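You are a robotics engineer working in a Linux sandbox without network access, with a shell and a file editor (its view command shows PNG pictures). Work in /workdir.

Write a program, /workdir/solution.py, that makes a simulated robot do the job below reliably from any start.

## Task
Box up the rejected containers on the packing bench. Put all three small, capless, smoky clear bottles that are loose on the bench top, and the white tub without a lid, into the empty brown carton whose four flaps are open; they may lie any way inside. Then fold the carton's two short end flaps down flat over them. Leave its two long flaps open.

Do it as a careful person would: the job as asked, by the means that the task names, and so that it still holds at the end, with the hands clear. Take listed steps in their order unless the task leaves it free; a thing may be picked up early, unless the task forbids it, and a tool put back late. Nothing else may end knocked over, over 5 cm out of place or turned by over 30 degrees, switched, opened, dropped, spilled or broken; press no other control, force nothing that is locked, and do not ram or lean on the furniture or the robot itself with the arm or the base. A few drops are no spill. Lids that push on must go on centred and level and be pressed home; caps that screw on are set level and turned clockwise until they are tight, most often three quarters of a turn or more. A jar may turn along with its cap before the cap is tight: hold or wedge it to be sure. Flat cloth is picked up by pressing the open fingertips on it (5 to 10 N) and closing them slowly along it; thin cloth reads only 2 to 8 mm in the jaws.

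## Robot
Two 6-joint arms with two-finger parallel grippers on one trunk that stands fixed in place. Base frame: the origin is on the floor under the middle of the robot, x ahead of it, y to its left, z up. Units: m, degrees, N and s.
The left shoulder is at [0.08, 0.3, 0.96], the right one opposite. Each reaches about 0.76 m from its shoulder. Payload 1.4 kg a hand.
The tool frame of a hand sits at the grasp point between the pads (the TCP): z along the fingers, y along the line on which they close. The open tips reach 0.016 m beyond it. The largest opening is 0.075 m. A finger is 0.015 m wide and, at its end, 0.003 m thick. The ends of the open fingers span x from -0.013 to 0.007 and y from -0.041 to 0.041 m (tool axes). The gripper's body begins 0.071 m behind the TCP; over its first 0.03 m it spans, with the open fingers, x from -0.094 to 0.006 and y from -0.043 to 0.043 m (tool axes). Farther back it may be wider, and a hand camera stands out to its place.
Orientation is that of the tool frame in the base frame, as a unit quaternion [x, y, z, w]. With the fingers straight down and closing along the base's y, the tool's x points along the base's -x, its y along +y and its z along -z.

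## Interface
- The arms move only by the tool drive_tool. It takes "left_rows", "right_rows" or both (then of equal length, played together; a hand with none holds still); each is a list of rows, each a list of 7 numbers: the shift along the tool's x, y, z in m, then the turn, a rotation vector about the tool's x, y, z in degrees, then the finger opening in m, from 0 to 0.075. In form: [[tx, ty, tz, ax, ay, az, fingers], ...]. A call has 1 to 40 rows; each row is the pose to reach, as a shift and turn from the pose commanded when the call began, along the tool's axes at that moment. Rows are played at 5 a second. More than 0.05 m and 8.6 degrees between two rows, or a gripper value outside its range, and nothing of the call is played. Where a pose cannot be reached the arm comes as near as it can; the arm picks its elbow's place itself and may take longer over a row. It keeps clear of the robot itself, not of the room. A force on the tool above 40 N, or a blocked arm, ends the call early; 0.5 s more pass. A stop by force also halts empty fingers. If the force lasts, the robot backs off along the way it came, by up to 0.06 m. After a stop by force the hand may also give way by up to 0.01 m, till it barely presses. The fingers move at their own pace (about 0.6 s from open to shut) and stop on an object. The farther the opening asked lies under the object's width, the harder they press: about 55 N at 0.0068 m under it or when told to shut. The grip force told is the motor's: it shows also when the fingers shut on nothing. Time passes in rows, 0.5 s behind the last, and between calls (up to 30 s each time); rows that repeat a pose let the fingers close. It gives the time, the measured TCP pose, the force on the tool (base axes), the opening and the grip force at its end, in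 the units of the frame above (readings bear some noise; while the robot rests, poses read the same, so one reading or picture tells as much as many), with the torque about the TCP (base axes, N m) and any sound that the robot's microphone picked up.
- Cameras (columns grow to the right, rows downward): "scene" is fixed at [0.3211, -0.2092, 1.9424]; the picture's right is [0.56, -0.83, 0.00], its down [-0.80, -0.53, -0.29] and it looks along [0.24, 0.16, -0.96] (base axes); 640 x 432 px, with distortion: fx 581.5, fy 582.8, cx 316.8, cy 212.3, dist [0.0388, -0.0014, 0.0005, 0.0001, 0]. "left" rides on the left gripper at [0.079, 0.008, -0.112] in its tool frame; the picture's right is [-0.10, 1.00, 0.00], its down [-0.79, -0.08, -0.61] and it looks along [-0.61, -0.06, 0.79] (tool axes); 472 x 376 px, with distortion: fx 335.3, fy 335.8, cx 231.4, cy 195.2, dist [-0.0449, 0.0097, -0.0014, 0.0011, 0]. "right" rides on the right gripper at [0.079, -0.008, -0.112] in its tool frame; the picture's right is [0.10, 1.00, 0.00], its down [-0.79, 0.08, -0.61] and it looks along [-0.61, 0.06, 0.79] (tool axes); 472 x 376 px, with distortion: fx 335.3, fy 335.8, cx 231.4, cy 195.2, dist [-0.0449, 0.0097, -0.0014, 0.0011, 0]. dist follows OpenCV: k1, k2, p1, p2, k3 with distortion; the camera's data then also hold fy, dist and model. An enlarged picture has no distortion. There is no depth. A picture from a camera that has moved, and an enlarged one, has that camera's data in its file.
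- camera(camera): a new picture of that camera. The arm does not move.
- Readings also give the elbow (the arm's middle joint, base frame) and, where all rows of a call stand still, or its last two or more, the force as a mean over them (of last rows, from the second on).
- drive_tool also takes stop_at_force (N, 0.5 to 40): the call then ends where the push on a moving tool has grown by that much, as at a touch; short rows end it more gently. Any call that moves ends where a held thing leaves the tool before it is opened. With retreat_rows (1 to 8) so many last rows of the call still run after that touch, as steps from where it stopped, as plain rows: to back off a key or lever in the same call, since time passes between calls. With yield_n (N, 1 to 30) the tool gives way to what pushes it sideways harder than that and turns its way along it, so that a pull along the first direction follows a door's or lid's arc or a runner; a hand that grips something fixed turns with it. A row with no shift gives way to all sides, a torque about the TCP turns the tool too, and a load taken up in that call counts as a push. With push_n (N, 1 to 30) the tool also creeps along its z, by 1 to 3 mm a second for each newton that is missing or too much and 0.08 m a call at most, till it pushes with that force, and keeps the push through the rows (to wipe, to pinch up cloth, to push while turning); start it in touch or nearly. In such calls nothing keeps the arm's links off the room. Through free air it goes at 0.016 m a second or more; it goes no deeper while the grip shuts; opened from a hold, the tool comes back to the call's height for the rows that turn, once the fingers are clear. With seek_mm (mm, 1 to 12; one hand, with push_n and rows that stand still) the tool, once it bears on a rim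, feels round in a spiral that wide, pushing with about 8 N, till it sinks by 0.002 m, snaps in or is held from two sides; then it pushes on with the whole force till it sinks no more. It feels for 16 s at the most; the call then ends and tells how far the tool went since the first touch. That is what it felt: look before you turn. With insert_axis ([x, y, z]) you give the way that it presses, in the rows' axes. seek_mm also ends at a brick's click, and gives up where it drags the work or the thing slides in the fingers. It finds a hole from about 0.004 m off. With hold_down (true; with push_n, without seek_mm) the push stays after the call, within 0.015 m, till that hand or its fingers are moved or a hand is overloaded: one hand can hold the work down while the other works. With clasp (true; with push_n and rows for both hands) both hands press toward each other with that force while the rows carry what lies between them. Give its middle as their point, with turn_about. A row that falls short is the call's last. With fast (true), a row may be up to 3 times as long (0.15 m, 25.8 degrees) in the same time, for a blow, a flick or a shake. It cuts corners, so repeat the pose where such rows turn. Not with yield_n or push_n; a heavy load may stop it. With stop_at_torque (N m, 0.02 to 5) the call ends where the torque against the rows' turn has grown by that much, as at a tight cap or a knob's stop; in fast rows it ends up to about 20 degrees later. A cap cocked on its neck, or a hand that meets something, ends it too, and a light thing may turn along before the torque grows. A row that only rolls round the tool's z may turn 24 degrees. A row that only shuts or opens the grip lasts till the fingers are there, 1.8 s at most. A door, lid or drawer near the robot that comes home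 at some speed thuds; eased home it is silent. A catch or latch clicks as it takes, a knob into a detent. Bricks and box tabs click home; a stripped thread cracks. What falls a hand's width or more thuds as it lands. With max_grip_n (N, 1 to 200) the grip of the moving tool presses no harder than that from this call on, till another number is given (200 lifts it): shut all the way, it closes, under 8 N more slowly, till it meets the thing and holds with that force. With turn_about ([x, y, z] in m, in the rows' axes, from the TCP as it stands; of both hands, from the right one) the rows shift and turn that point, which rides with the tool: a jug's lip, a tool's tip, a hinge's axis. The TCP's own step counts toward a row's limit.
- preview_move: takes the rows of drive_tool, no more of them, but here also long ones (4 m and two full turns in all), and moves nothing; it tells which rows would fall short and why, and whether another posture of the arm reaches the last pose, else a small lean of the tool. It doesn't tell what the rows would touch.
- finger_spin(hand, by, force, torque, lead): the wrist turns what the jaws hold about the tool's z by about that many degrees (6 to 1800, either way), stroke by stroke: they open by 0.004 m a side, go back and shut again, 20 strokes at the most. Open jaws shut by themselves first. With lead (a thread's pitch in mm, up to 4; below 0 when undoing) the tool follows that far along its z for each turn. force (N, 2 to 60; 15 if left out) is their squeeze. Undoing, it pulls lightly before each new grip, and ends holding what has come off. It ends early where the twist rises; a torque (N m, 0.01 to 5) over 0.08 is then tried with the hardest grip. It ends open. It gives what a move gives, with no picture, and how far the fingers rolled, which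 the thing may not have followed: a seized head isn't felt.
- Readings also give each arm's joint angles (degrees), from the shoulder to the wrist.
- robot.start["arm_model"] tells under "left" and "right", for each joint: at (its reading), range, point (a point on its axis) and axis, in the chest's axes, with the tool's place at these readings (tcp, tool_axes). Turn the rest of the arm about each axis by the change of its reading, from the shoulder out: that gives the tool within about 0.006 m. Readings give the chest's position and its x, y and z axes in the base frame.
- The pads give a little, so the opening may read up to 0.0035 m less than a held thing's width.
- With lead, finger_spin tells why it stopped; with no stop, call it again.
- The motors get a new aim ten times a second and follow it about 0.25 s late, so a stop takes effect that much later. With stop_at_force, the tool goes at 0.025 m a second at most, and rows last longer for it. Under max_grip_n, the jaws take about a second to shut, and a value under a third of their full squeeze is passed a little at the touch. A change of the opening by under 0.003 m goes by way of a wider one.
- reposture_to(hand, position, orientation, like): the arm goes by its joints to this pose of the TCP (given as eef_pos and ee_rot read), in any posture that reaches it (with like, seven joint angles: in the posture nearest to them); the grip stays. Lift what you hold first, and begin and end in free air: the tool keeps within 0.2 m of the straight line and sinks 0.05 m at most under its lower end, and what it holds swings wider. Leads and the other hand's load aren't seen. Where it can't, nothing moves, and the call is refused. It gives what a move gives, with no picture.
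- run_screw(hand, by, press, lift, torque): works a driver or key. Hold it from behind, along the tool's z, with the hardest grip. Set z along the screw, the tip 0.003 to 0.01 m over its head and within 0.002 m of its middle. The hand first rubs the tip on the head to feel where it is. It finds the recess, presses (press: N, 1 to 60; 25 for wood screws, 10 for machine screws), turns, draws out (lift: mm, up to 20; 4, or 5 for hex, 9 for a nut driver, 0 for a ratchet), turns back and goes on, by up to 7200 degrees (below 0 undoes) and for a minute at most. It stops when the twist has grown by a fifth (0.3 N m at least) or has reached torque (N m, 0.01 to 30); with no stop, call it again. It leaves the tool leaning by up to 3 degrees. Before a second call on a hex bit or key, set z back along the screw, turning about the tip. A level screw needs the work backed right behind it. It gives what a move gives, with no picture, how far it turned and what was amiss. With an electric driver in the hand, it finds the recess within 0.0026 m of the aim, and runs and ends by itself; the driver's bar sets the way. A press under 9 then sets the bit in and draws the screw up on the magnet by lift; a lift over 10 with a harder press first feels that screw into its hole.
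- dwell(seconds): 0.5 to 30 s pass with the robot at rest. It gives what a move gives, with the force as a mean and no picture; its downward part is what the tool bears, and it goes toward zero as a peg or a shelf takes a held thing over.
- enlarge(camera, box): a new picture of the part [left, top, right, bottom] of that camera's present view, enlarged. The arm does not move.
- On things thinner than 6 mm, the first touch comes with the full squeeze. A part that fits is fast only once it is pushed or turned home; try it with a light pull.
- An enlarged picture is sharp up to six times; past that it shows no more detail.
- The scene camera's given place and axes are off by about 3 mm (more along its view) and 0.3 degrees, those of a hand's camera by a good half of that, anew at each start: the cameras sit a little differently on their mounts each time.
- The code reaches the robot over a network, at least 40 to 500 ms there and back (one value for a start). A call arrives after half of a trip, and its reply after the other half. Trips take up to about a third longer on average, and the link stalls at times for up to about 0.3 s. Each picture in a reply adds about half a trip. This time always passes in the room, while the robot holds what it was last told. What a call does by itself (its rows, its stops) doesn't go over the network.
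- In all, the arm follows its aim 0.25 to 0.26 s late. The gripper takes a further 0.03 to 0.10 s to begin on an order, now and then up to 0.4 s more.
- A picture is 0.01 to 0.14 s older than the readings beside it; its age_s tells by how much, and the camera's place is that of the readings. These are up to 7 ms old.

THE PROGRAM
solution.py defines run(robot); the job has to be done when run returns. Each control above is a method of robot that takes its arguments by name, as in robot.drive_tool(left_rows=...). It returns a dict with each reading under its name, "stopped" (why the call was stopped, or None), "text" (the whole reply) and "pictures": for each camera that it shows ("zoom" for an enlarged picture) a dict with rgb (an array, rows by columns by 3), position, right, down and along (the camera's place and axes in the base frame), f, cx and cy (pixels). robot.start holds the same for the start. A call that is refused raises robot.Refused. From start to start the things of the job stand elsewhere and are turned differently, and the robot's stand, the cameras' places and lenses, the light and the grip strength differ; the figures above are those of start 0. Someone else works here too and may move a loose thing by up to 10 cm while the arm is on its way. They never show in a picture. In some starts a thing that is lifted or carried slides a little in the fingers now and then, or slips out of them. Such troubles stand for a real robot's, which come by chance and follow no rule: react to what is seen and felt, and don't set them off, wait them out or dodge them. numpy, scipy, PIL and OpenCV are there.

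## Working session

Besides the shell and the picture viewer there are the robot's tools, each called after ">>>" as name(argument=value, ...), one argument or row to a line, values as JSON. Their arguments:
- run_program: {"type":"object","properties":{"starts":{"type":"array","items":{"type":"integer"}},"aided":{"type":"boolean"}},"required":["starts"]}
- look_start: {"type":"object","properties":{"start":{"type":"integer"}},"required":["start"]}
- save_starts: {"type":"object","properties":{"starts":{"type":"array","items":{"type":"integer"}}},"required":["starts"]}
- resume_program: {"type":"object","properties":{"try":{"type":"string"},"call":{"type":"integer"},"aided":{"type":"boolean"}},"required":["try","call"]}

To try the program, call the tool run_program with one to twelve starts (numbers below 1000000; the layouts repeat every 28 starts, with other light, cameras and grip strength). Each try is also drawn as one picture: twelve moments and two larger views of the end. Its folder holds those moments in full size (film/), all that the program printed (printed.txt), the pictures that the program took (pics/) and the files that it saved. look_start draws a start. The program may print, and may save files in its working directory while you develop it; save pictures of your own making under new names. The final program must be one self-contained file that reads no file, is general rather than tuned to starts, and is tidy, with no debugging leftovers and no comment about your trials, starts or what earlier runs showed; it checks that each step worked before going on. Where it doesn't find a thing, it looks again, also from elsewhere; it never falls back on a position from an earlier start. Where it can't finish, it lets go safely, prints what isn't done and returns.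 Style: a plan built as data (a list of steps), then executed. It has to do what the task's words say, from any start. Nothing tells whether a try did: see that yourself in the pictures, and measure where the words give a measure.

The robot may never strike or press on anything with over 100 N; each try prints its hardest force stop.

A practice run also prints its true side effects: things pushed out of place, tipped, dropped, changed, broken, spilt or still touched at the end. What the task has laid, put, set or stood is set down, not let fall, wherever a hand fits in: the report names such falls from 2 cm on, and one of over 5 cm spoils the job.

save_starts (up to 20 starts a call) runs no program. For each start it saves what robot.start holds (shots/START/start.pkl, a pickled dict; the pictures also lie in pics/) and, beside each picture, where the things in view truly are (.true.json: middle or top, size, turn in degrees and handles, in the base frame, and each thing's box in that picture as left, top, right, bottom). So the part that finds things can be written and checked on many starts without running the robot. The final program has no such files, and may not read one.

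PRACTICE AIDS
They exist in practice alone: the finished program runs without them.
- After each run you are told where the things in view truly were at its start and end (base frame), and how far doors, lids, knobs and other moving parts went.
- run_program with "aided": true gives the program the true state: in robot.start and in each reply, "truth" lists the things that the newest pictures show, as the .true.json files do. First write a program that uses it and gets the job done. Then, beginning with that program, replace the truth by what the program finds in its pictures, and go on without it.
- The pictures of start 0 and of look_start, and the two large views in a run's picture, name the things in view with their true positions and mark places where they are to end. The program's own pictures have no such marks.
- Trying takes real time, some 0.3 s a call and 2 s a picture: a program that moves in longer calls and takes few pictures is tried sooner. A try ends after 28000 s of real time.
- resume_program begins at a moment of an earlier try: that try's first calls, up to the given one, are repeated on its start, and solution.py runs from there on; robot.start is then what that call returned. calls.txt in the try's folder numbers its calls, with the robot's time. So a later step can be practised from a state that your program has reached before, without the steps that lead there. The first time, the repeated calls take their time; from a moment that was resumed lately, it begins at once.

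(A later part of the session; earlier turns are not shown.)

>>> run_program(
  starts=[308,309,310,311,312,313,314,315,316,317,318,319],
  aided=false,
)

```text
start 308: the program ran to its end; ended at 288 s after 119 calls; force stops 0; side effects: none; picture: runs/034_start308/film.png
truly, at the start (base frame, m): retained sample bottle middle [0.713, -0.3, 0.862], turned 84.0 degrees; bench carton middle [0.591, -0.083, 0.871], turned -86.0 degrees; retained sample bottle middle [0.62, 0.137, 0.862], turned 33.0 degrees; cracked bottle middle [0.528, -0.4, 0.862], turned 168.0 degrees; small tub middle [0.61, 0.448, 0.869], turned 75.0 degrees; bench carton first short flap middle [0.601, -0.244, 0.968], turned to 100.0 degrees (shut 0.0, open 115.0); bench carton second short flap middle [0.581, 0.081, 0.968], turned to 103.0 degrees (shut 0.0, open 115.0); bench carton second long flap middle [0.472, -0.091, 0.972], turned to 109.0 degrees (shut 0.0, open 115.0); tool drawer middle [0.624, -0.4, 0.695], slid to 0.0 (shut 0.0, open 0.36)
truly, at the end (base frame, m): retained sample bottle middle [0.582, -0.049, 0.868], turned 135.0 degrees; bench carton middle [0.591, -0.083, 0.871], turned -86.0 degrees; retained sample bottle middle [0.565, -0.109, 0.868], turned 5.0 degrees; cracked bottle middle [0.633, -0.003, 0.868], turned -134.0 degrees; small tub middle [0.635, -0.094, 0.875], turned 25.0 degrees; bench carton first short flap middle [0.598, -0.187, 0.92], turned to -0.0 degrees (shut 0.0, open 115.0); bench carton second short flap middle [0.585, 0.021, 0.92], turned to -0.0 degrees (shut 0.0, open 115.0); bench carton second long flap middle [0.472, -0.091, 0.972], turned to 109.2 degrees (shut 0.0, open 115.0)
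truly, parts that move: bench carton first short flap turns from 0 (shut) to 115 (open) degrees: 100 at the start, -0 to 100 on the way, -0 at the end; bench carton second short flap turns from 0 (shut) to 115 (open) degrees: 103 at the start, -0 to 103 on the way, -0 at the end; bench carton second long flap turns from 0 (shut) to 115 (open) degrees: 109 at the start, 109 to 109.2 on the way, 109.2 at the end; tool drawer slides from 0 (shut) to 360 (open) mm: 0 at the start, 0 to 0 on the way, 0 at the end; bench carton first long flap turns from 0 (shut) to 115 (open) degrees: 106 at the start, 106 to 106.1 on the way, 106.1 at the end; scale tare button slides from 0 (shut) to 5 (open) mm: -0 at the start, -0 to -0 on the way, -0 at the end; packed carton second short flap turns from 0 (shut) to 115 (open) degrees: -0 at the start, -0 to -0 on the way, -0 at the end; packed carton first long flap turns from 0 (shut) to 115 (open) degrees: 3.7 at the start, 3.7 to 3.7 on the way, 3.7 at the end
The containers are in the carton and its short flaps are down.

start 309: the program ran to its end; ended at 284 s after 116 calls; force stops 0; side effects: none; picture: runs/034_start309/film.png
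truly, at the start (base frame, m): retained sample bottle middle [0.673, -0.311, 0.862], turned -89.0 degrees; bench carton middle [0.558, 0.034, 0.871], turned 90.0 degrees; retained sample bottle middle [0.595, 0.298, 0.862], turned -33.0 degrees; cracked bottle middle [0.705, -0.43, 0.862], turned 113.0 degrees; small tub middle [0.671, 0.391, 0.869], turned 38.0 degrees; bench carton first short flap middle [0.557, 0.196, 0.968], turned to 100.0 degrees (shut 0.0, open 115.0); bench carton second short flap middle [0.559, -0.13, 0.968], turned to 103.0 degrees (shut 0.0, open 115.0); bench carton first long flap middle [0.441, 0.033, 0.973], turned to 106.0 degrees (shut 0.0, open 115.0); tool drawer middle [0.624, -0.45, 0.695], slid to 0.0 (shut 0.0, open 0.36); bench carton second long flap middle [0.678, 0.035, 0.972], turned to 109.0 degrees (shut 0.0, open 115.0); packed carton first long flap middle [0.817, 0.418, 0.928], turned to 3.7 degrees (shut 0.0, open 115.0)
truly, at the end (base frame, m): retained sample bottle middle [0.545, 0.103, 0.868], turned -10.0 degrees; bench carton middle [0.558, 0.034, 0.871], turned 90.0 degrees; retained sample bottle middle [0.605, -0.053, 0.868], turned -87.0 degrees; cracked bottle middle [0.605, 0.062, 0.868], turned -176.0 degrees; small tub middle [0.536, 0.04, 0.875], turned -37.0 degrees; bench carton first short flap middle [0.558, 0.138, 0.92], turned to -0.0 degrees (shut 0.0, open 115.0); bench carton second short flap middle [0.559, -0.07, 0.92], turned to -0.0 degrees (shut 0.0, open 115.0); bench carton first long flap middle [0.441, 0.033, 0.973], turned to 106.1 degrees (shut 0.0, open 115.0)
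truly, parts that move: bench carton first short flap turns from 0 (shut) to 115 (open) degrees: 100 at the start, -0 to 100 on the way, -0 at the end; bench carton second short flap turns from 0 (shut) to 115 (open) degrees: 103 at the start, -0 to 103 on the way, -0 at the end; bench carton first long flap turns from 0 (shut) to 115 (open) degrees: 106 at the start, 106 to 106.1 on the way, 106.1 at the end; tool drawer slides from 0 (shut) to 360 (open) mm: 0 at the start, 0 to 0 on the way, 0 at the end; bench carton second long flap turns from 0 (shut) to 115 (open) degrees: 109 at the start, 109 to 109.1 on the way, 109.1 at the end; packed carton first long flap turns from 0 (shut) to 115 (open) degrees: 3.7 at the start, 3.7 to 3.7 on the way, 3.7 at the end; packed carton second short flap turns from 0 (shut) to 115 (open) degrees: -0 at the start, -0 to -0 on the way, -0 at the end; packed carton first short flap turns from 0 (shut) to 115 (open) degrees: -0 at the start, -0 to -0 on the way, -0 at the end
The containers are in the carton and its short flaps are down.

start 310: the program ran to its end; ended at 285 s after 115 calls; force stops 0; side effects: none; picture: runs/034_start310/film.png
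truly, at the start (base frame, m): retained sample bottle middle [0.599, -0.298, 0.862], turned 156.0 degrees; bench carton middle [0.6, -0.05, 0.871], turned -90.0 degrees; retained sample bottle middle [0.696, 0.215, 0.862], turned -84.0 degrees; cracked bottle middle [0.511, -0.376, 0.862], turned 103.0 degrees; small tub middle [0.628, 0.306, 0.869], turned -78.0 degrees; bench carton first short flap middle [0.6, -0.212, 0.968], turned to 100.0 degrees (shut 0.0, open 115.0); bench carton second short flap middle [0.6, 0.114, 0.968], turned to 103.0 degrees (shut 0.0, open 115.0); bench carton second long flap middle [0.48, -0.05, 0.972], turned to 109.0 degrees (shut 0.0, open 115.0); tool drawer middle [0.624, -0.45, 0.695], slid to 0.0 (shut 0.0, open 0.36); bench carton first long flap middle [0.717, -0.05, 0.973], turned to 106.0 degrees (shut 0.0, open 115.0); packed carton first long flap middle [0.817, 0.418, 0.928], turned to 3.7 degrees (shut 0.0, open 115.0)
truly, at the end (base frame, m): retained sample bottle middle [0.586, -0.007, 0.868], turned -125.0 degrees; bench carton middle [0.6, -0.05, 0.871], turned -90.0 degrees; retained sample bottle middle [0.6, -0.084, 0.868], turned -164.0 degrees; cracked bottle middle [0.656, -0.094, 0.868], turned 137.0 degrees; small tub middle [0.641, -0.025, 0.875], turned -121.0 degrees; bench carton first short flap middle [0.6, -0.154, 0.92], turned to -0.0 degrees (shut 0.0, open 115.0); bench carton second short flap middle [0.6, 0.054, 0.922], turned to 2.6 degrees (shut 0.0, open 115.0); bench carton second long flap middle [0.48, -0.05, 0.972], turned to 109.2 degrees (shut 0.0, open 115.0)
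truly, parts that move: bench carton first short flap turns from 0 (shut) to 115 (open) degrees: 100 at the start, -0 to 100 on the way, -0 at the end; bench carton second short flap turns from 0 (shut) to 115 (open) degrees: 103 at the start, 2.5 to 103 on the way, 2.6 at the end; bench carton second long flap turns from 0 (shut) to 115 (open) degrees: 109 at the start, 109 to 109.2 on the way, 109.2 at the end; tool drawer slides from 0 (shut) to 360 (open) mm: 0 at the start, 0 to 0 on the way, 0 at the end; bench carton first long flap turns from 0 (shut) to 115 (open) degrees: 106 at the start, 106 to 106.2 on the way, 106.2 at the end; packed carton first long flap turns from 0 (shut) to 115 (open) degrees: 3.7 at the start, 3.7 to 3.7 on the way, 3.7 at the end; scale tare button slides from 0 (shut) to 5 (open) mm: -0 at the start, -0 to -0 on the way, -0 at the end; packed carton second short flap turns from 0 (shut) to 115 (open) degrees: -0 at the start, -0 to -0 on the way, -0 at the end
The containers are in the carton and its short flaps are down.

start 311: the program ran to its end; ended at 311 s after 118 calls; force stops 0; side effects: none; picture: runs/034_start311/film.png
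truly, at the start (base frame, m): retained sample bottle middle [0.57, -0.156, 0.862], turned -70.0 degrees; bench carton middle [0.573, 0.082, 0.871], turned -90.0 degrees; retained sample bottle middle [0.52, 0.394, 0.862], turned 11.0 degrees; cracked bottle middle [0.507, -0.414, 0.862], turned 165.0 degrees; small tub middle [0.662, 0.384, 0.869], turned -108.0 degrees; bench carton first short flap middle [0.574, -0.08, 0.968], turned to 100.0 degrees (shut 0.0, open 115.0); bench carton second short flap middle [0.572, 0.246, 0.968], turned to 103.0 degrees (shut 0.0, open 115.0); bench carton second long flap middle [0.453, 0.081, 0.972], turned to 109.0 degrees (shut 0.0, open 115.0); tool drawer middle [0.624, -0.35, 0.695], slid to 0.0 (shut 0.0, open 0.36)
truly, at the end (base frame, m): retained sample bottle middle [0.622, 0.019, 0.868], turned -89.0 degrees; bench carton middle [0.573, 0.082, 0.871], turned -90.0 degrees; retained sample bottle middle [0.563, 0.022, 0.868], turned -80.0 degrees; cracked bottle middle [0.557, 0.1, 0.868], turned -108.0 degrees; small tub middle [0.616, 0.105, 0.875], turned -154.0 degrees; bench carton first short flap middle [0.574, -0.022, 0.92], turned to -0.0 degrees (shut 0.0, open 115.0); bench carton second short flap middle [0.573, 0.186, 0.92], turned to -0.0 degrees (shut 0.0, open 115.0); bench carton second long flap middle [0.454, 0.081, 0.972], turned to 109.2 degrees (shut 0.0, open 115.0)
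truly, parts that move: bench carton first short flap turns from 0 (shut) to 115 (open) degrees: 100 at the start, -0 to 100 on the way, -0 at the end; bench carton second short flap turns from 0 (shut) to 115 (open) degrees: 103 at the start, -0 to 103 on the way, -0 at the end; bench carton second long flap turns from 0 (shut) to 115 (open) degrees: 109 at the start, 109 to 109.2 on the way, 109.2 at the end; tool drawer slides from 0 (shut) to 360 (open) mm: 0 at the start, 0 to 0 on the way, 0 at the end; bench carton first long flap turns from 0 (shut) to 115 (open) degrees: 106 at the start, 106 to 106.1 on the way, 106.1 at the end; packed carton first long flap turns from 0 (shut) to 115 (open) degrees: 3.7 at the start, 3.7 to 3.7 on the way, 3.7 at the end; packed carton second short flap turns from 0 (shut) to 115 (open) degrees: -0 at the start, -0 to -0 on the way, -0 at the end; scale tare button slides from 0 (shut) to 5 (open) mm: -0 at the start, -0 to -0 on the way, -0 at the end
The containers are in the carton and its short flaps are down.

start 312: the program ran to its end; ended at 319 s after 115 calls; force stops 0; side effects: none; picture: runs/034_start312/film.png
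truly, at the start (base frame, m): retained sample bottle middle [0.71, -0.247, 0.862], turned -91.0 degrees; bench carton middle [0.632, -0.008, 0.871], turned -87.0 degrees; retained sample bottle middle [0.634, 0.294, 0.862], turned -96.0 degrees; cracked bottle middle [0.555, -0.377, 0.862], turned 142.0 degrees; small tub middle [0.655, 0.421, 0.869], turned 158.0 degrees; bench carton first short flap middle [0.64, -0.17, 0.968], turned to 100.0 degrees (shut 0.0, open 115.0); bench carton second short flap middle [0.623, 0.156, 0.968], turned to 103.0 degrees (shut 0.0, open 115.0); bench carton second long flap middle [0.512, -0.014, 0.972], turned to 109.0 degrees (shut 0.0, open 115.0); tool drawer middle [0.674, -0.4, 0.695], slid to 0.0 (shut 0.0, open 0.36)
truly, at the end (base frame, m): retained sample bottle middle [0.691, -0.064, 0.868], turned -91.0 degrees; bench carton middle [0.632, -0.008, 0.871], turned -87.0 degrees; retained sample bottle middle [0.621, -0.049, 0.868], turned -161.0 degrees; cracked bottle middle [0.599, 0.02, 0.868], turned -127.0 degrees; small tub middle [0.669, 0.011, 0.875], turned 115.0 degrees; bench carton first short flap middle [0.637, -0.112, 0.92], turned to -0.0 degrees (shut 0.0, open 115.0); bench carton second short flap middle [0.627, 0.096, 0.92], turned to -0.0 degrees (shut 0.0, open 115.0)
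truly, parts that move: bench carton first short flap turns from 0 (shut) to 115 (open) degrees: 100 at the start, -0 to 100 on the way, -0 at the end; bench carton second short flap turns from 0 (shut) to 115 (open) degrees: 103 at the start, -0 to 103 on the way, -0 at the end; bench carton second long flap turns from 0 (shut) to 115 (open) degrees: 109 at the start, 109 to 109.1 on the way, 109.1 at the end; tool drawer slides from 0 (shut) to 360 (open) mm: 0 at the start, 0 to 0 on the way, 0 at the end; bench carton first long flap turns from 0 (shut) to 115 (open) degrees: 106 at the start, 106 to 106.1 on the way, 106.1 at the end; scale tare button slides from 0 (shut) to 5 (open) mm: -0 at the start, -0 to -0 on the way, -0 at the end; packed carton first long flap turns from 0 (shut) to 115 (open) degrees: 3.7 at the start, 3.7 to 3.7 on the way, 3.7 at the end; packed carton second short flap turns from 0 (shut) to 115 (open) degrees: -0 at the start, -0 to -0 on the way, -0 at the end
The containers are in the carton and its short flaps are down.

start 313: the program ran to its end; ended at 351 s after 141 calls; force stops 0; side effects: none; picture: runs/034_start313/film.png
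truly, at the start (base frame, m): retained sample bottle middle [0.699, -0.254, 0.862], turned -3.0 degrees; bench carton middle [0.6, 0.0, 0.871], turned -90.0 degrees; retained sample bottle middle [0.509, 0.331, 0.862], turned -33.0 degrees; cracked bottle middle [0.647, -0.408, 0.862], turned -56.0 degrees; small tub middle [0.696, 0.387, 0.869], turned 178.0 degrees; bench carton first short flap middle [0.6, -0.162, 0.968], turned to 100.0 degrees (shut 0.0, open 115.0); bench carton second short flap middle [0.6, 0.164, 0.968], turned to 103.0 degrees (shut 0.0, open 115.0); tool drawer middle [0.624, -0.4, 0.695], slid to 0.0 (shut 0.0, open 0.36); bench carton second long flap middle [0.48, 0.0, 0.972], turned to 109.0 degrees (shut 0.0, open 115.0); bench carton first long flap middle [0.717, 0.0, 0.973], turned to 106.0 degrees (shut 0.0, open 115.0)
truly, at the end (base frame, m): retained sample bottle middle [0.62, 0.063, 0.868], turned -17.0 degrees; bench carton middle [0.6, 0.0, 0.871], turned -90.0 degrees; retained sample bottle middle [0.601, -0.093, 0.868], turned -113.0 degrees; cracked bottle middle [0.649, 0.009, 0.868], turned -2.0 degrees; small tub middle [0.582, 0.005, 0.875], turned 102.0 degrees; bench carton first short flap middle [0.6, -0.104, 0.92], turned to -0.0 degrees (shut 0.0, open 115.0); bench carton second short flap middle [0.6, 0.104, 0.92], turned to -0.0 degrees (shut 0.0, open 115.0); bench carton second long flap middle [0.48, 0.0, 0.972], turned to 109.1 degrees (shut 0.0, open 115.0)
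truly, parts that move: bench carton first short flap turns from 0 (shut) to 115 (open) degrees: 100 at the start, -0 to 100 on the way, -0 at the end; bench carton second short flap turns from 0 (shut) to 115 (open) degrees: 103 at the start, -0 to 103 on the way, -0 at the end; tool drawer slides from 0 (shut) to 360 (open) mm: 0 at the start, 0 to 0 on the way, 0 at the end; bench carton second long flap turns from 0 (shut) to 115 (open) degrees: 109 at the start, 109 to 109.1 on the way, 109.1 at the end; bench carton first long flap turns from 0 (shut) to 115 (open) degrees: 106 at the start, 106 to 106.1 on the way, 106.1 at the end; packed carton first long flap turns from 0 (shut) to 115 (open) degrees: 3.7 at the start, 3.7 to 3.7 on the way, 3.7 at the end; packed carton second short flap turns from 0 (shut) to 115 (open) degrees: -0 at the start, -0 to -0 on the way, -0 at the end; packed carton second long flap turns from 0 (shut) to 115 (open) degrees: 6.7 at the start, 6.7 to 6.7 on the way, 6.7 at the end
pack container 1 of 4: the bottle is no longer where it was
The containers are in the carton and its short flaps are down.

start 314: the program ran to its end; ended at 273 s after 117 calls; force stops 0; side effects: none; picture: runs/034_start314/film.png
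truly, at the start (base frame, m): retained sample bottle middle [0.666, -0.198, 0.862], turned -24.0 degrees; bench carton middle [0.6, 0.0, 0.871], turned -90.0 degrees; retained sample bottle middle [0.61, 0.268, 0.862], turned 26.0 degrees; cracked bottle middle [0.64, -0.327, 0.862], turned -36.0 degrees; small tub middle [0.522, 0.35, 0.869], turned -163.0 degrees; bench carton first short flap middle [0.6, -0.162, 0.968], turned to 100.0 degrees (shut 0.0, open 115.0); bench carton second short flap middle [0.6, 0.164, 0.968], turned to 103.0 degrees (shut 0.0, open 115.0); tool drawer middle [0.624, -0.4, 0.695], slid to 0.0 (shut 0.0, open 0.36); bench carton second long flap middle [0.48, 0.0, 0.972], turned to 109.0 degrees (shut 0.0, open 115.0); bench carton first long flap middle [0.717, 0.0, 0.973], turned to 106.0 degrees (shut 0.0, open 115.0)
truly, at the end (base frame, m): retained sample bottle middle [0.574, 0.032, 0.868], turned 0.0 degrees; bench carton middle [0.6, 0.0, 0.871], turned -90.0 degrees; retained sample bottle middle [0.587, -0.05, 0.868], turned -43.0 degrees; cracked bottle middle [0.586, 0.084, 0.868], turned 34.0 degrees; small tub middle [0.655, 0.007, 0.875], turned 168.0 degrees; bench carton first short flap middle [0.6, -0.104, 0.92], turned to -0.0 degrees (shut 0.0, open 115.0); bench carton second short flap middle [0.6, 0.104, 0.92], turned to -0.0 degrees (shut 0.0, open 115.0)
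truly, parts that move: bench carton first short flap turns from 0 (shut) to 115 (open) degrees: 100 at the start, -0 to 100 on the way, -0 at the end; bench carton second short flap turns from 0 (shut) to 115 (open) degrees: 103 at the start, -0 to 103 on the way, -0 at the end; tool drawer slides from 0 (shut) to 360 (open) mm: 0 at the start, 0 to 0 on the way, 0 at the end; bench carton second long flap turns from 0 (shut) to 115 (open) degrees: 109 at the start, 109 to 109.1 on the way, 109.1 at the end; bench carton first long flap turns from 0 (shut) to 115 (open) degrees: 106 at the start, 106 to 106.1 on the way, 106.1 at the end; scale tare button slides from 0 (shut) to 5 (open) mm: -0 at the start, -0 to -0 on the way, -0 at the end; packed carton first long flap turns from 0 (shut) to 115 (open) degrees: 3.7 at the start, 3.7 to 3.7 on the way, 3.7 at the end; packed carton second short flap turns from 0 (shut) to 115 (open) degrees: -0 at the start, -0 to -0 on the way, -0 at the end
The containers are in the carton and its short flaps are down.

start 315: the program ran to its end; ended at 265 s after 118 calls; force stops 0; side effects: none; picture: runs/034_start315/film.png
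truly, at the start (base frame, m): retained sample bottle middle [0.606, -0.218, 0.862], turned -85.0 degrees; bench carton middle [0.573, 0.04, 0.871], turned 84.0 degrees; retained sample bottle middle [0.596, 0.392, 0.862], turned 101.0 degrees; cracked bottle middle [0.503, -0.248, 0.862], turned -34.0 degrees; small tub middle [0.673, 0.508, 0.869], turned -66.0 degrees; bench carton first short flap middle [0.59, 0.201, 0.968], turned to 100.0 degrees (shut 0.0, open 115.0); bench carton second short flap middle [0.556, -0.123, 0.968], turned to 103.0 degrees (shut 0.0, open 115.0); bench carton first long flap middle [0.456, 0.052, 0.973], turned to 106.0 degrees (shut 0.0, open 115.0); tool drawer middle [0.624, -0.35, 0.695], slid to 0.0 (shut 0.0, open 0.36); bench carton second long flap middle [0.692, 0.027, 0.972], turned to 109.0 degrees (shut 0.0, open 115.0)
truly, at the end (base frame, m): retained sample bottle middle [0.573, 0.107, 0.868], turned -22.0 degrees; bench carton middle [0.573, 0.04, 0.871], turned 84.0 degrees; retained sample bottle middle [0.608, -0.052, 0.868], turned 30.0 degrees; cracked bottle middle [0.617, 0.072, 0.868], turned 5.0 degrees; small tub middle [0.581, 0.031, 0.875], turned -150.0 degrees; bench carton first short flap middle [0.584, 0.144, 0.92], turned to -0.0 degrees (shut 0.0, open 115.0); bench carton second short flap middle [0.562, -0.064, 0.92], turned to -0.0 degrees (shut 0.0, open 115.0); bench carton first long flap middle [0.457, 0.052, 0.973], turned to 106.1 degrees (shut 0.0, open 115.0)
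truly, parts that move: bench carton first short flap turns from 0 (shut) to 115 (open) degrees: 100 at the start, -0 to 100 on the way, -0 at the end; bench carton second short flap turns from 0 (shut) to 115 (open) degrees: 103 at the start, -0 to 103 on the way, -0 at the end; bench carton first long flap turns from 0 (shut) to 115 (open) degrees: 106 at the start, 106 to 106.1 on the way, 106.1 at the end; tool drawer slides from 0 (shut) to 360 (open) mm: 0 at the start, 0 to 0 on the way, 0 at the end; bench carton second long flap turns from 0 (shut) to 115 (open) degrees: 109 at the start, 109 to 109.1 on the way, 109.1 at the end; packed carton first long flap turns from 0 (shut) to 115 (open) degrees: 3.7 at the start, 3.7 to 3.7 on the way, 3.7 at the end; packed carton second short flap turns from 0 (shut) to 115 (open) degrees: -0 at the start, -0 to -0 on the way, -0 at the end; packed carton first short flap turns from 0 (shut) to 115 (open) degrees: -0 at the start, -0 to -0 on the way, -0 at the end
The containers are in the carton and its short flaps are down.

start 316: the program ran to its end; ended at 294 s after 121 calls; force stops 0; side effects: none; picture: runs/034_start316/film.png
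truly, at the start (base frame, m): retained sample bottle middle [0.636, -0.251, 0.862], turned -92.0 degrees; bench carton middle [0.575, -0.051, 0.871], turned -94.0 degrees; retained sample bottle middle [0.516, 0.201, 0.862], turned 119.0 degrees; cracked bottle middle [0.681, -0.356, 0.862], turned 149.0 degrees; small tub middle [0.541, 0.421, 0.869], turned -49.0 degrees; bench carton first short flap middle [0.563, -0.212, 0.968], turned to 100.0 degrees (shut 0.0, open 115.0); bench carton second short flap middle [0.587, 0.113, 0.968], turned to 103.0 degrees (shut 0.0, open 115.0); bench carton second long flap middle [0.456, -0.042, 0.972], turned to 109.0 degrees (shut 0.0, open 115.0); tool drawer middle [0.624, -0.4, 0.695], slid to 0.0 (shut 0.0, open 0.36); bench carton first long flap middle [0.692, -0.06, 0.973], turned to 106.0 degrees (shut 0.0, open 115.0)
truly, at the end (base frame, m): retained sample bottle middle [0.63, 0.034, 0.868], turned -55.0 degrees; bench carton middle [0.575, -0.051, 0.871], turned -94.0 degrees; retained sample bottle middle [0.559, -0.128, 0.868], turned 57.0 degrees; cracked bottle middle [0.545, -0.052, 0.868], turned -139.0 degrees; small tub middle [0.62, -0.034, 0.875], turned -107.0 degrees; bench carton first short flap middle [0.568, -0.155, 0.92], turned to -0.0 degrees (shut 0.0, open 115.0); bench carton second short flap middle [0.583, 0.053, 0.92], turned to -0.0 degrees (shut 0.0, open 115.0); bench carton second long flap middle [0.456, -0.042, 0.972], turned to 109.2 degrees (shut 0.0, open 115.0)
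truly, parts that move: bench carton first short flap turns from 0 (shut) to 115 (open) degrees: 100 at the start, -0 to 100 on the way, -0 at the end; bench carton second short flap turns from 0 (shut) to 115 (open) degrees: 103 at the start, -0 to 103 on the way, -0 at the end; bench carton second long flap turns from 0 (shut) to 115 (open) degrees: 109 at the start, 109 to 109.2 on the way, 109.2 at the end; tool drawer slides from 0 (shut) to 360 (open) mm: 0 at the start, 0 to 0 on the way, 0 at the end; bench carton first long flap turns from 0 (shut) to 115 (open) degrees: 106 at the start, 106 to 106.1 on the way, 106.1 at the end; packed carton first long flap turns from 0 (shut) to 115 (open) degrees: 3.7 at the start, 3.7 to 3.7 on the way, 3.7 at the end; packed carton second short flap turns from 0 (shut) to 115 (open) degrees: -0 at the start, -0 to -0 on the way, -0 at the end; scale tare button slides from 0 (shut) to 5 (open) mm: -0 at the start, -0 to -0 on the way, -0 at the end
pack container 1 of 4: the bottle is no longer where it was
The containers are in the carton and its short flaps are down.

start 317: the program ran to its end; ended at 293 s after 115 calls; force stops 0; side effects: none; picture: runs/034_start317/film.png
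truly, at the start (base frame, m): retained sample bottle middle [0.517, -0.311, 0.862], turned 94.0 degrees; bench carton middle [0.596, 0.013, 0.871], turned 86.0 degrees; retained sample bottle middle [0.693, 0.241, 0.862], turned 157.0 degrees; cracked bottle middle [0.585, -0.392, 0.862], turned -162.0 degrees; small tub middle [0.625, 0.398, 0.869], turned 177.0 degrees; bench carton first short flap middle [0.606, 0.174, 0.968], turned to 100.0 degrees (shut 0.0, open 115.0); bench carton second short flap middle [0.586, -0.151, 0.968], turned to 103.0 degrees (shut 0.0, open 115.0); bench carton first long flap middle [0.479, 0.02, 0.973], turned to 106.0 degrees (shut 0.0, open 115.0); tool drawer middle [0.624, -0.4, 0.695], slid to 0.0 (shut 0.0, open 0.36); bench carton second long flap middle [0.715, 0.006, 0.972], turned to 109.0 degrees (shut 0.0, open 115.0)
truly, at the end (base frame, m): retained sample bottle middle [0.592, 0.093, 0.868], turned -177.0 degrees; bench carton middle [0.596, 0.013, 0.871], turned 87.0 degrees; retained sample bottle middle [0.617, -0.032, 0.868], turned 132.0 degrees; cracked bottle middle [0.639, 0.03, 0.868], turned -114.0 degrees; small tub middle [0.582, 0.016, 0.875], turned 98.0 degrees; bench carton first short flap middle [0.603, 0.117, 0.92], turned to -0.0 degrees (shut 0.0, open 115.0); bench carton second short flap middle [0.59, -0.091, 0.92], turned to -0.0 degrees (shut 0.0, open 115.0); bench carton first long flap middle [0.479, 0.02, 0.973], turned to 106.1 degrees (shut 0.0, open 115.0)
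truly, parts that move: bench carton first short flap turns from 0 (shut) to 115 (open) degrees: 100 at the start, -0 to 100 on the way, -0 at the end; bench carton second short flap turns from 0 (shut) to 115 (open) degrees: 103 at the start, -0 to 103 on the way, -0 at the end; bench carton first long flap turns from 0 (shut) to 115 (open) degrees: 106 at the start, 106 to 106.1 on the way, 106.1 at the end; tool drawer slides from 0 (shut) to 360 (open) mm: 0 at the start, 0 to 0 on the way, 0 at the end; bench carton second long flap turns from 0 (shut) to 115 (open) degrees: 109 at the start, 109 to 109.2 on the way, 109.2 at the end; packed carton first long flap turns from 0 (shut) to 115 (open) degrees: 3.7 at the start, 3.7 to 3.7 on the way, 3.7 at the end; packed carton second short flap turns from 0 (shut) to 115 (open) degrees: -0 at the start, -0 to -0 on the way, -0 at the end; packed carton second long flap turns from 0 (shut) to 115 (open) degrees: 6.7 at the start, 6.7 to 6.7 on the way, 6.7 at the end
The containers are in the carton and its short flaps are down.

start 318: the program ran to its end; ended at 326 s after 126 calls; force stops 0; side effects: none; picture: runs/034_start318/film.png
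truly, at the start (base frame, m): retained sample bottle middle [0.705, -0.307, 0.862], turned -81.0 degrees; bench carton middle [0.571, -0.029, 0.871], turned 82.0 degrees; retained sample bottle middle [0.559, 0.238, 0.862], turned 67.0 degrees; cracked bottle middle [0.615, -0.447, 0.862], turned -9.0 degrees; small tub middle [0.645, 0.492, 0.869], turned -165.0 degrees; bench carton first short flap middle [0.594, 0.131, 0.968], turned to 100.0 degrees (shut 0.0, open 115.0); bench carton second short flap middle [0.548, -0.192, 0.968], turned to 103.0 degrees (shut 0.0, open 115.0); bench carton first long flap middle [0.455, -0.013, 0.973], turned to 106.0 degrees (shut 0.0, open 115.0); tool drawer middle [0.624, -0.4, 0.695], slid to 0.0 (shut 0.0, open 0.36); bench carton second long flap middle [0.69, -0.046, 0.972], turned to 109.0 degrees (shut 0.0, open 115.0)
truly, at the end (base frame, m): retained sample bottle middle [0.613, 0.02, 0.868], turned -42.0 degrees; bench carton middle [0.571, -0.029, 0.871], turned 82.0 degrees; retained sample bottle middle [0.58, -0.091, 0.868], turned -4.0 degrees; cracked bottle middle [0.554, 0.045, 0.868], turned 90.0 degrees; small tub middle [0.566, -0.015, 0.875], turned 99.0 degrees; bench carton first short flap middle [0.586, 0.074, 0.92], turned to -0.0 degrees (shut 0.0, open 115.0); bench carton second short flap middle [0.557, -0.132, 0.92], turned to -0.0 degrees (shut 0.0, open 115.0); bench carton first long flap middle [0.455, -0.013, 0.973], turned to 106.2 degrees (shut 0.0, open 115.0)
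truly, parts that move: bench carton first short flap turns from 0 (shut) to 115 (open) degrees: 100 at the start, -0 to 100 on the way, -0 at the end; bench carton second short flap turns from 0 (shut) to 115 (open) degrees: 103 at the start, -0 to 103 on the way, -0 at the end; bench carton first long flap turns from 0 (shut) to 115 (open) degrees: 106 at the start, 106 to 106.2 on the way, 106.2 at the end; tool drawer slides from 0 (shut) to 360 (open) mm: 0 at the start, 0 to 0 on the way, 0 at the end; bench carton second long flap turns from 0 (shut) to 115 (open) degrees: 109 at the start, 109 to 109.2 on the way, 109.2 at the end; packed carton first long flap turns from 0 (shut) to 115 (open) degrees: 3.7 at the start, 3.7 to 3.7 on the way, 3.7 at the end; packed carton second short flap turns from 0 (shut) to 115 (open) degrees: -0 at the start, -0 to -0 on the way, -0 at the end; scale tare button slides from 0 (shut) to 5 (open) mm: -0 at the start, -0 to -0 on the way, -0 at the end
pack container 1 of 4: the bottle is no longer where it was
The containers are in the carton and its short flaps are down.

start 319: the program ran to its end; ended at 294 s after 123 calls; force stops 0; side effects: none; picture: runs/034_start319/film.png
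truly, at the start (base frame, m): retained sample bottle middle [0.519, -0.28, 0.862], turned 65.0 degrees; bench carton middle [0.6, 0.0, 0.871], turned -90.0 degrees; retained sample bottle middle [0.513, 0.217, 0.862], turned 116.0 degrees; cracked bottle middle [0.624, -0.411, 0.862], turned 113.0 degrees; small tub middle [0.682, 0.305, 0.869], turned 23.0 degrees; bench carton first short flap middle [0.6, -0.162, 0.968], turned to 100.0 degrees (shut 0.0, open 115.0); bench carton second short flap middle [0.6, 0.164, 0.968], turned to 103.0 degrees (shut 0.0, open 115.0); bench carton second long flap middle [0.48, 0.0, 0.972], turned to 109.0 degrees (shut 0.0, open 115.0); tool drawer middle [0.624, -0.4, 0.695], slid to 0.0 (shut 0.0, open 0.36); bench carton first long flap middle [0.717, 0.0, 0.973], turned to 106.0 degrees (shut 0.0, open 115.0)
truly, at the end (base frame, m): retained sample bottle middle [0.58, 0.03, 0.868], turned 151.0 degrees; bench carton middle [0.6, 0.0, 0.871], turned -90.0 degrees; retained sample bottle middle [0.595, -0.053, 0.868], turned 96.0 degrees; cracked bottle middle [0.663, -0.064, 0.868], turned 146.0 degrees; small tub middle [0.643, 0.024, 0.875], turned -15.0 degrees; bench carton first short flap middle [0.6, -0.104, 0.92], turned to -0.0 degrees (shut 0.0, open 115.0); bench carton second short flap middle [0.6, 0.104, 0.92], turned to -0.0 degrees (shut 0.0, open 115.0)
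truly, parts that move: bench carton first short flap turns from 0 (shut) to 115 (open) degrees: 100 at the start, -0 to 100 on the way, -0 at the end; bench carton second short flap turns from 0 (shut) to 115 (open) degrees: 103 at the start, -0 to 103 on the way, -0 at the end; bench carton second long flap turns from 0 (shut) to 115 (open) degrees: 109 at the start, 109 to 109.2 on the way, 109.2 at the end; tool drawer slides from 0 (shut) to 360 (open) mm: 0 at the start, 0 to 0 on the way, 0 at the end; bench carton first long flap turns from 0 (shut) to 115 (open) degrees: 106 at the start, 106 to 106.1 on the way, 106.1 at the end; packed carton first long flap turns from 0 (shut) to 115 (open) degrees: 3.7 at the start, 3.7 to 3.7 on the way, 3.7 at the end; packed carton second short flap turns from 0 (shut) to 115 (open) degrees: -0 at the start, -0 to -0 on the way, -0 at the end; print button slides from 0 (shut) to 5 (open) mm: -0 at the start, -0 to -0 on the way, -0 at the end
pack container 4 of 4: the bottle is no longer where it was
The containers are in the carton and its short flaps are down.
```

View /workdir/runs/034_start310/film.png

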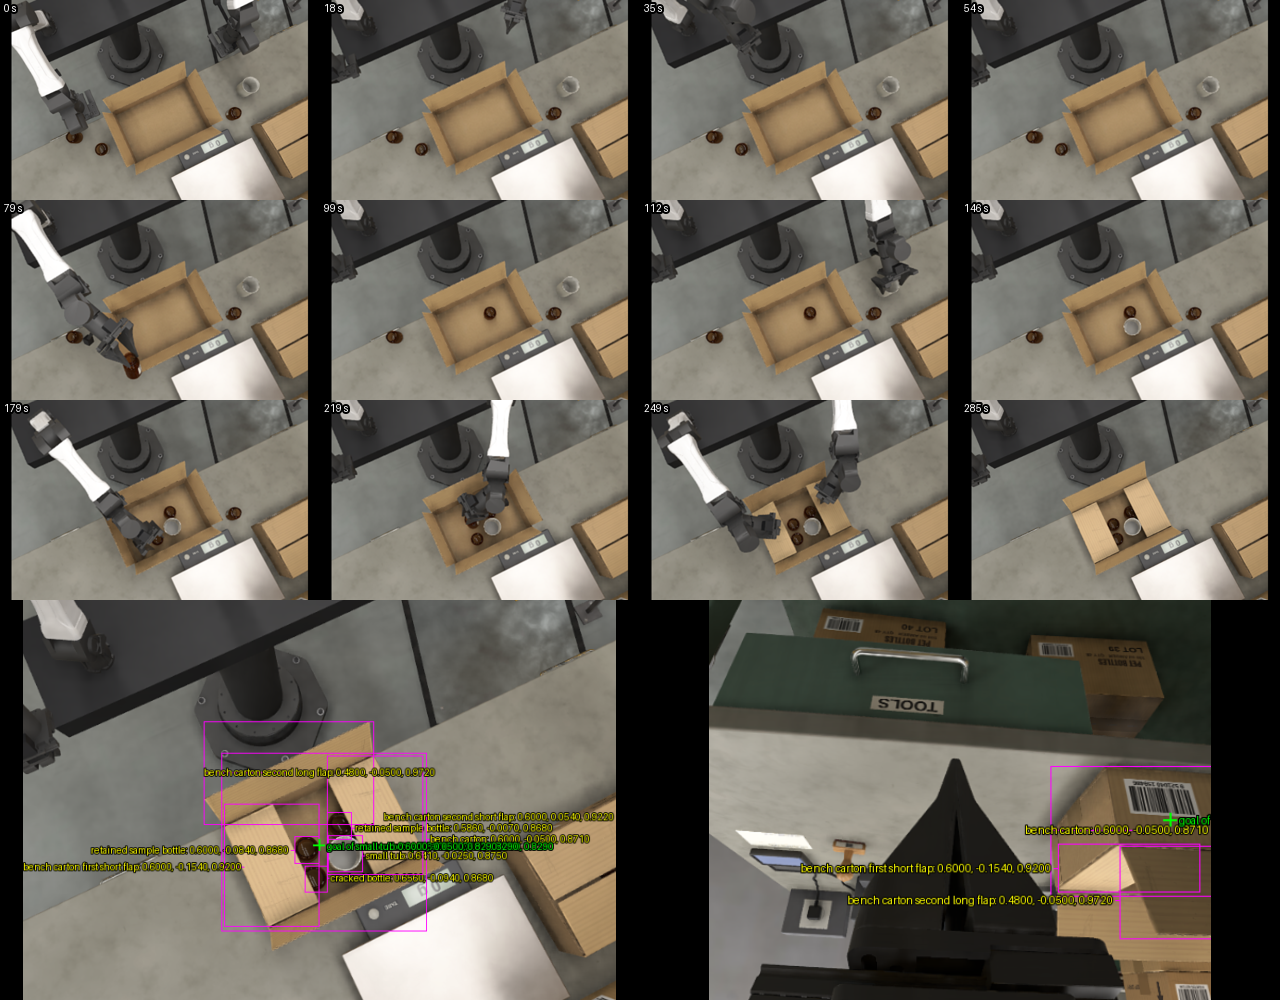

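View /workdir/runs/034_start319/film.png

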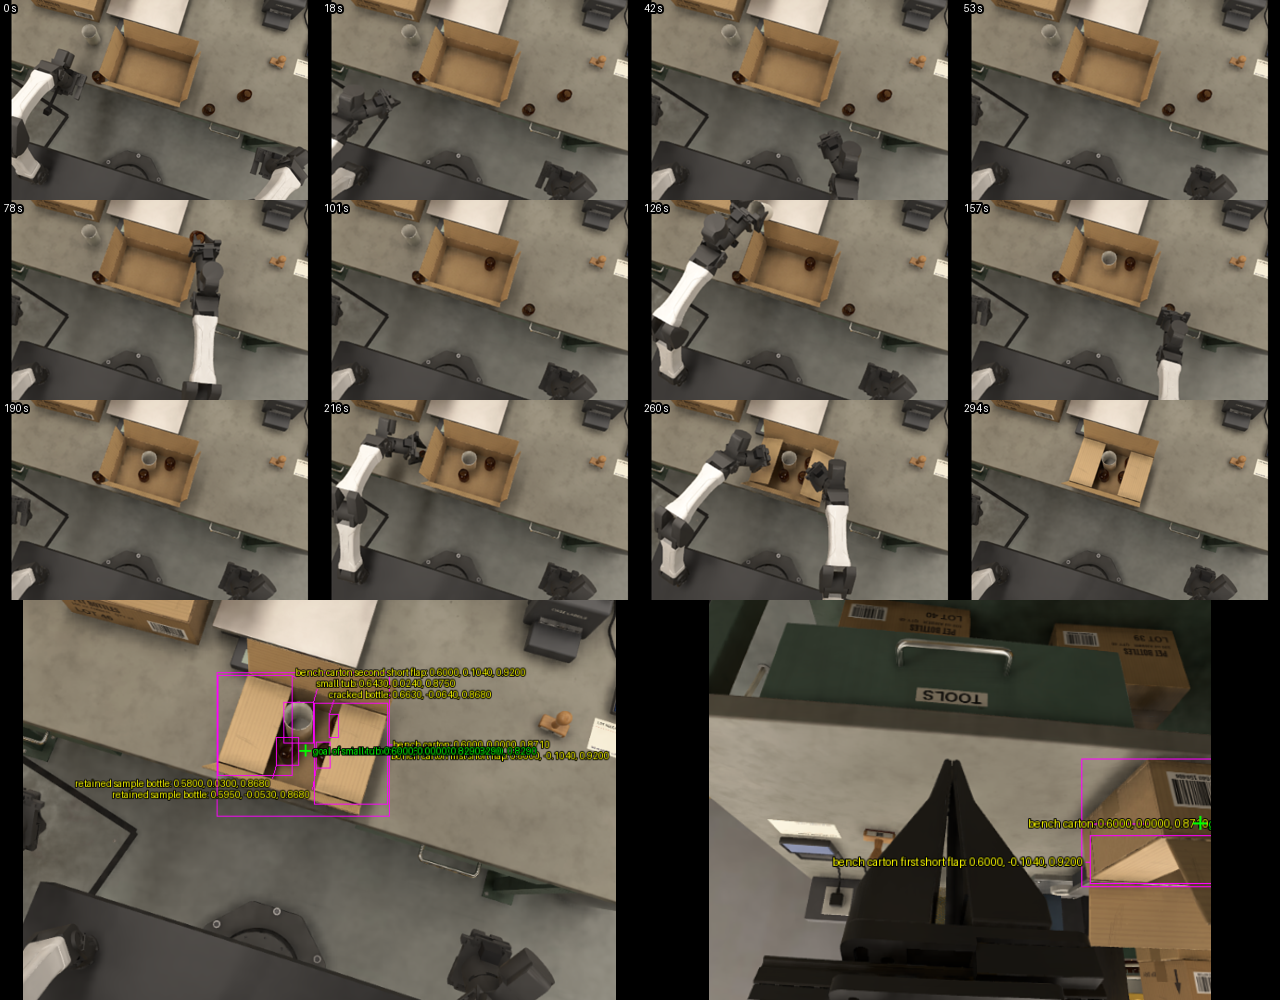

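```bash
cd /workdir && ls runs/034_start310 runs/034_start310/film; for d in runs/034_*; do echo "$d: $(cat $d/printed.txt | tr '\n' '|')"; done; grep -il -E "thud|slip|left the tool|fell" runs/034_*/calls.txt | head; head -5 runs/034_start310/calls.txt
```

```text
runs/034_start310:
calls.txt
film
film.png
pics
printed.txt
solution.py

runs/034_start310/film:
00_0s.png
01_18s.png
02_35s.png
03_54s.png
04_79s.png
05_99s.png
06_112s.png
07_146s.png
08_179s.png
09_219s.png
10_249s.png
11_285s.png
runs/034_start308: The containers are in the carton and its short flaps are down.|
runs/034_start309: The containers are in the carton and its short flaps are down.|
runs/034_start310: The containers are in the carton and its short flaps are down.|
runs/034_start311: The containers are in the carton and its short flaps are down.|
runs/034_start312: The containers are in the carton and its short flaps are down.|
runs/034_start313: pack container 1 of 4: the bottle is no longer where it was|The containers are in the carton and its short flaps are down.|
runs/034_start314: The containers are in the carton and its short flaps are down.|
runs/034_start315: The containers are in the carton and its short flaps are down.|
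runs/034_start316: pack container 1 of 4: the bottle is no longer where it was|The containers are in the carton and its short flaps are down.|
runs/034_start317: The containers are in the carton and its short flaps are down.|
runs/034_start318: pack container 1 of 4: the bottle is no longer where it was|The containers are in the carton and its short flaps are down.|
runs/034_start319: pack container 4 of 4: the bottle is no longer where it was|The containers are in the carton and its short flaps are down.|
1 0.8 s reposture_to
2 1.7 s reposture_to
3 4.9 s drive_tool
4 5.2 s enlarge
5 5.7 s enlarge
```

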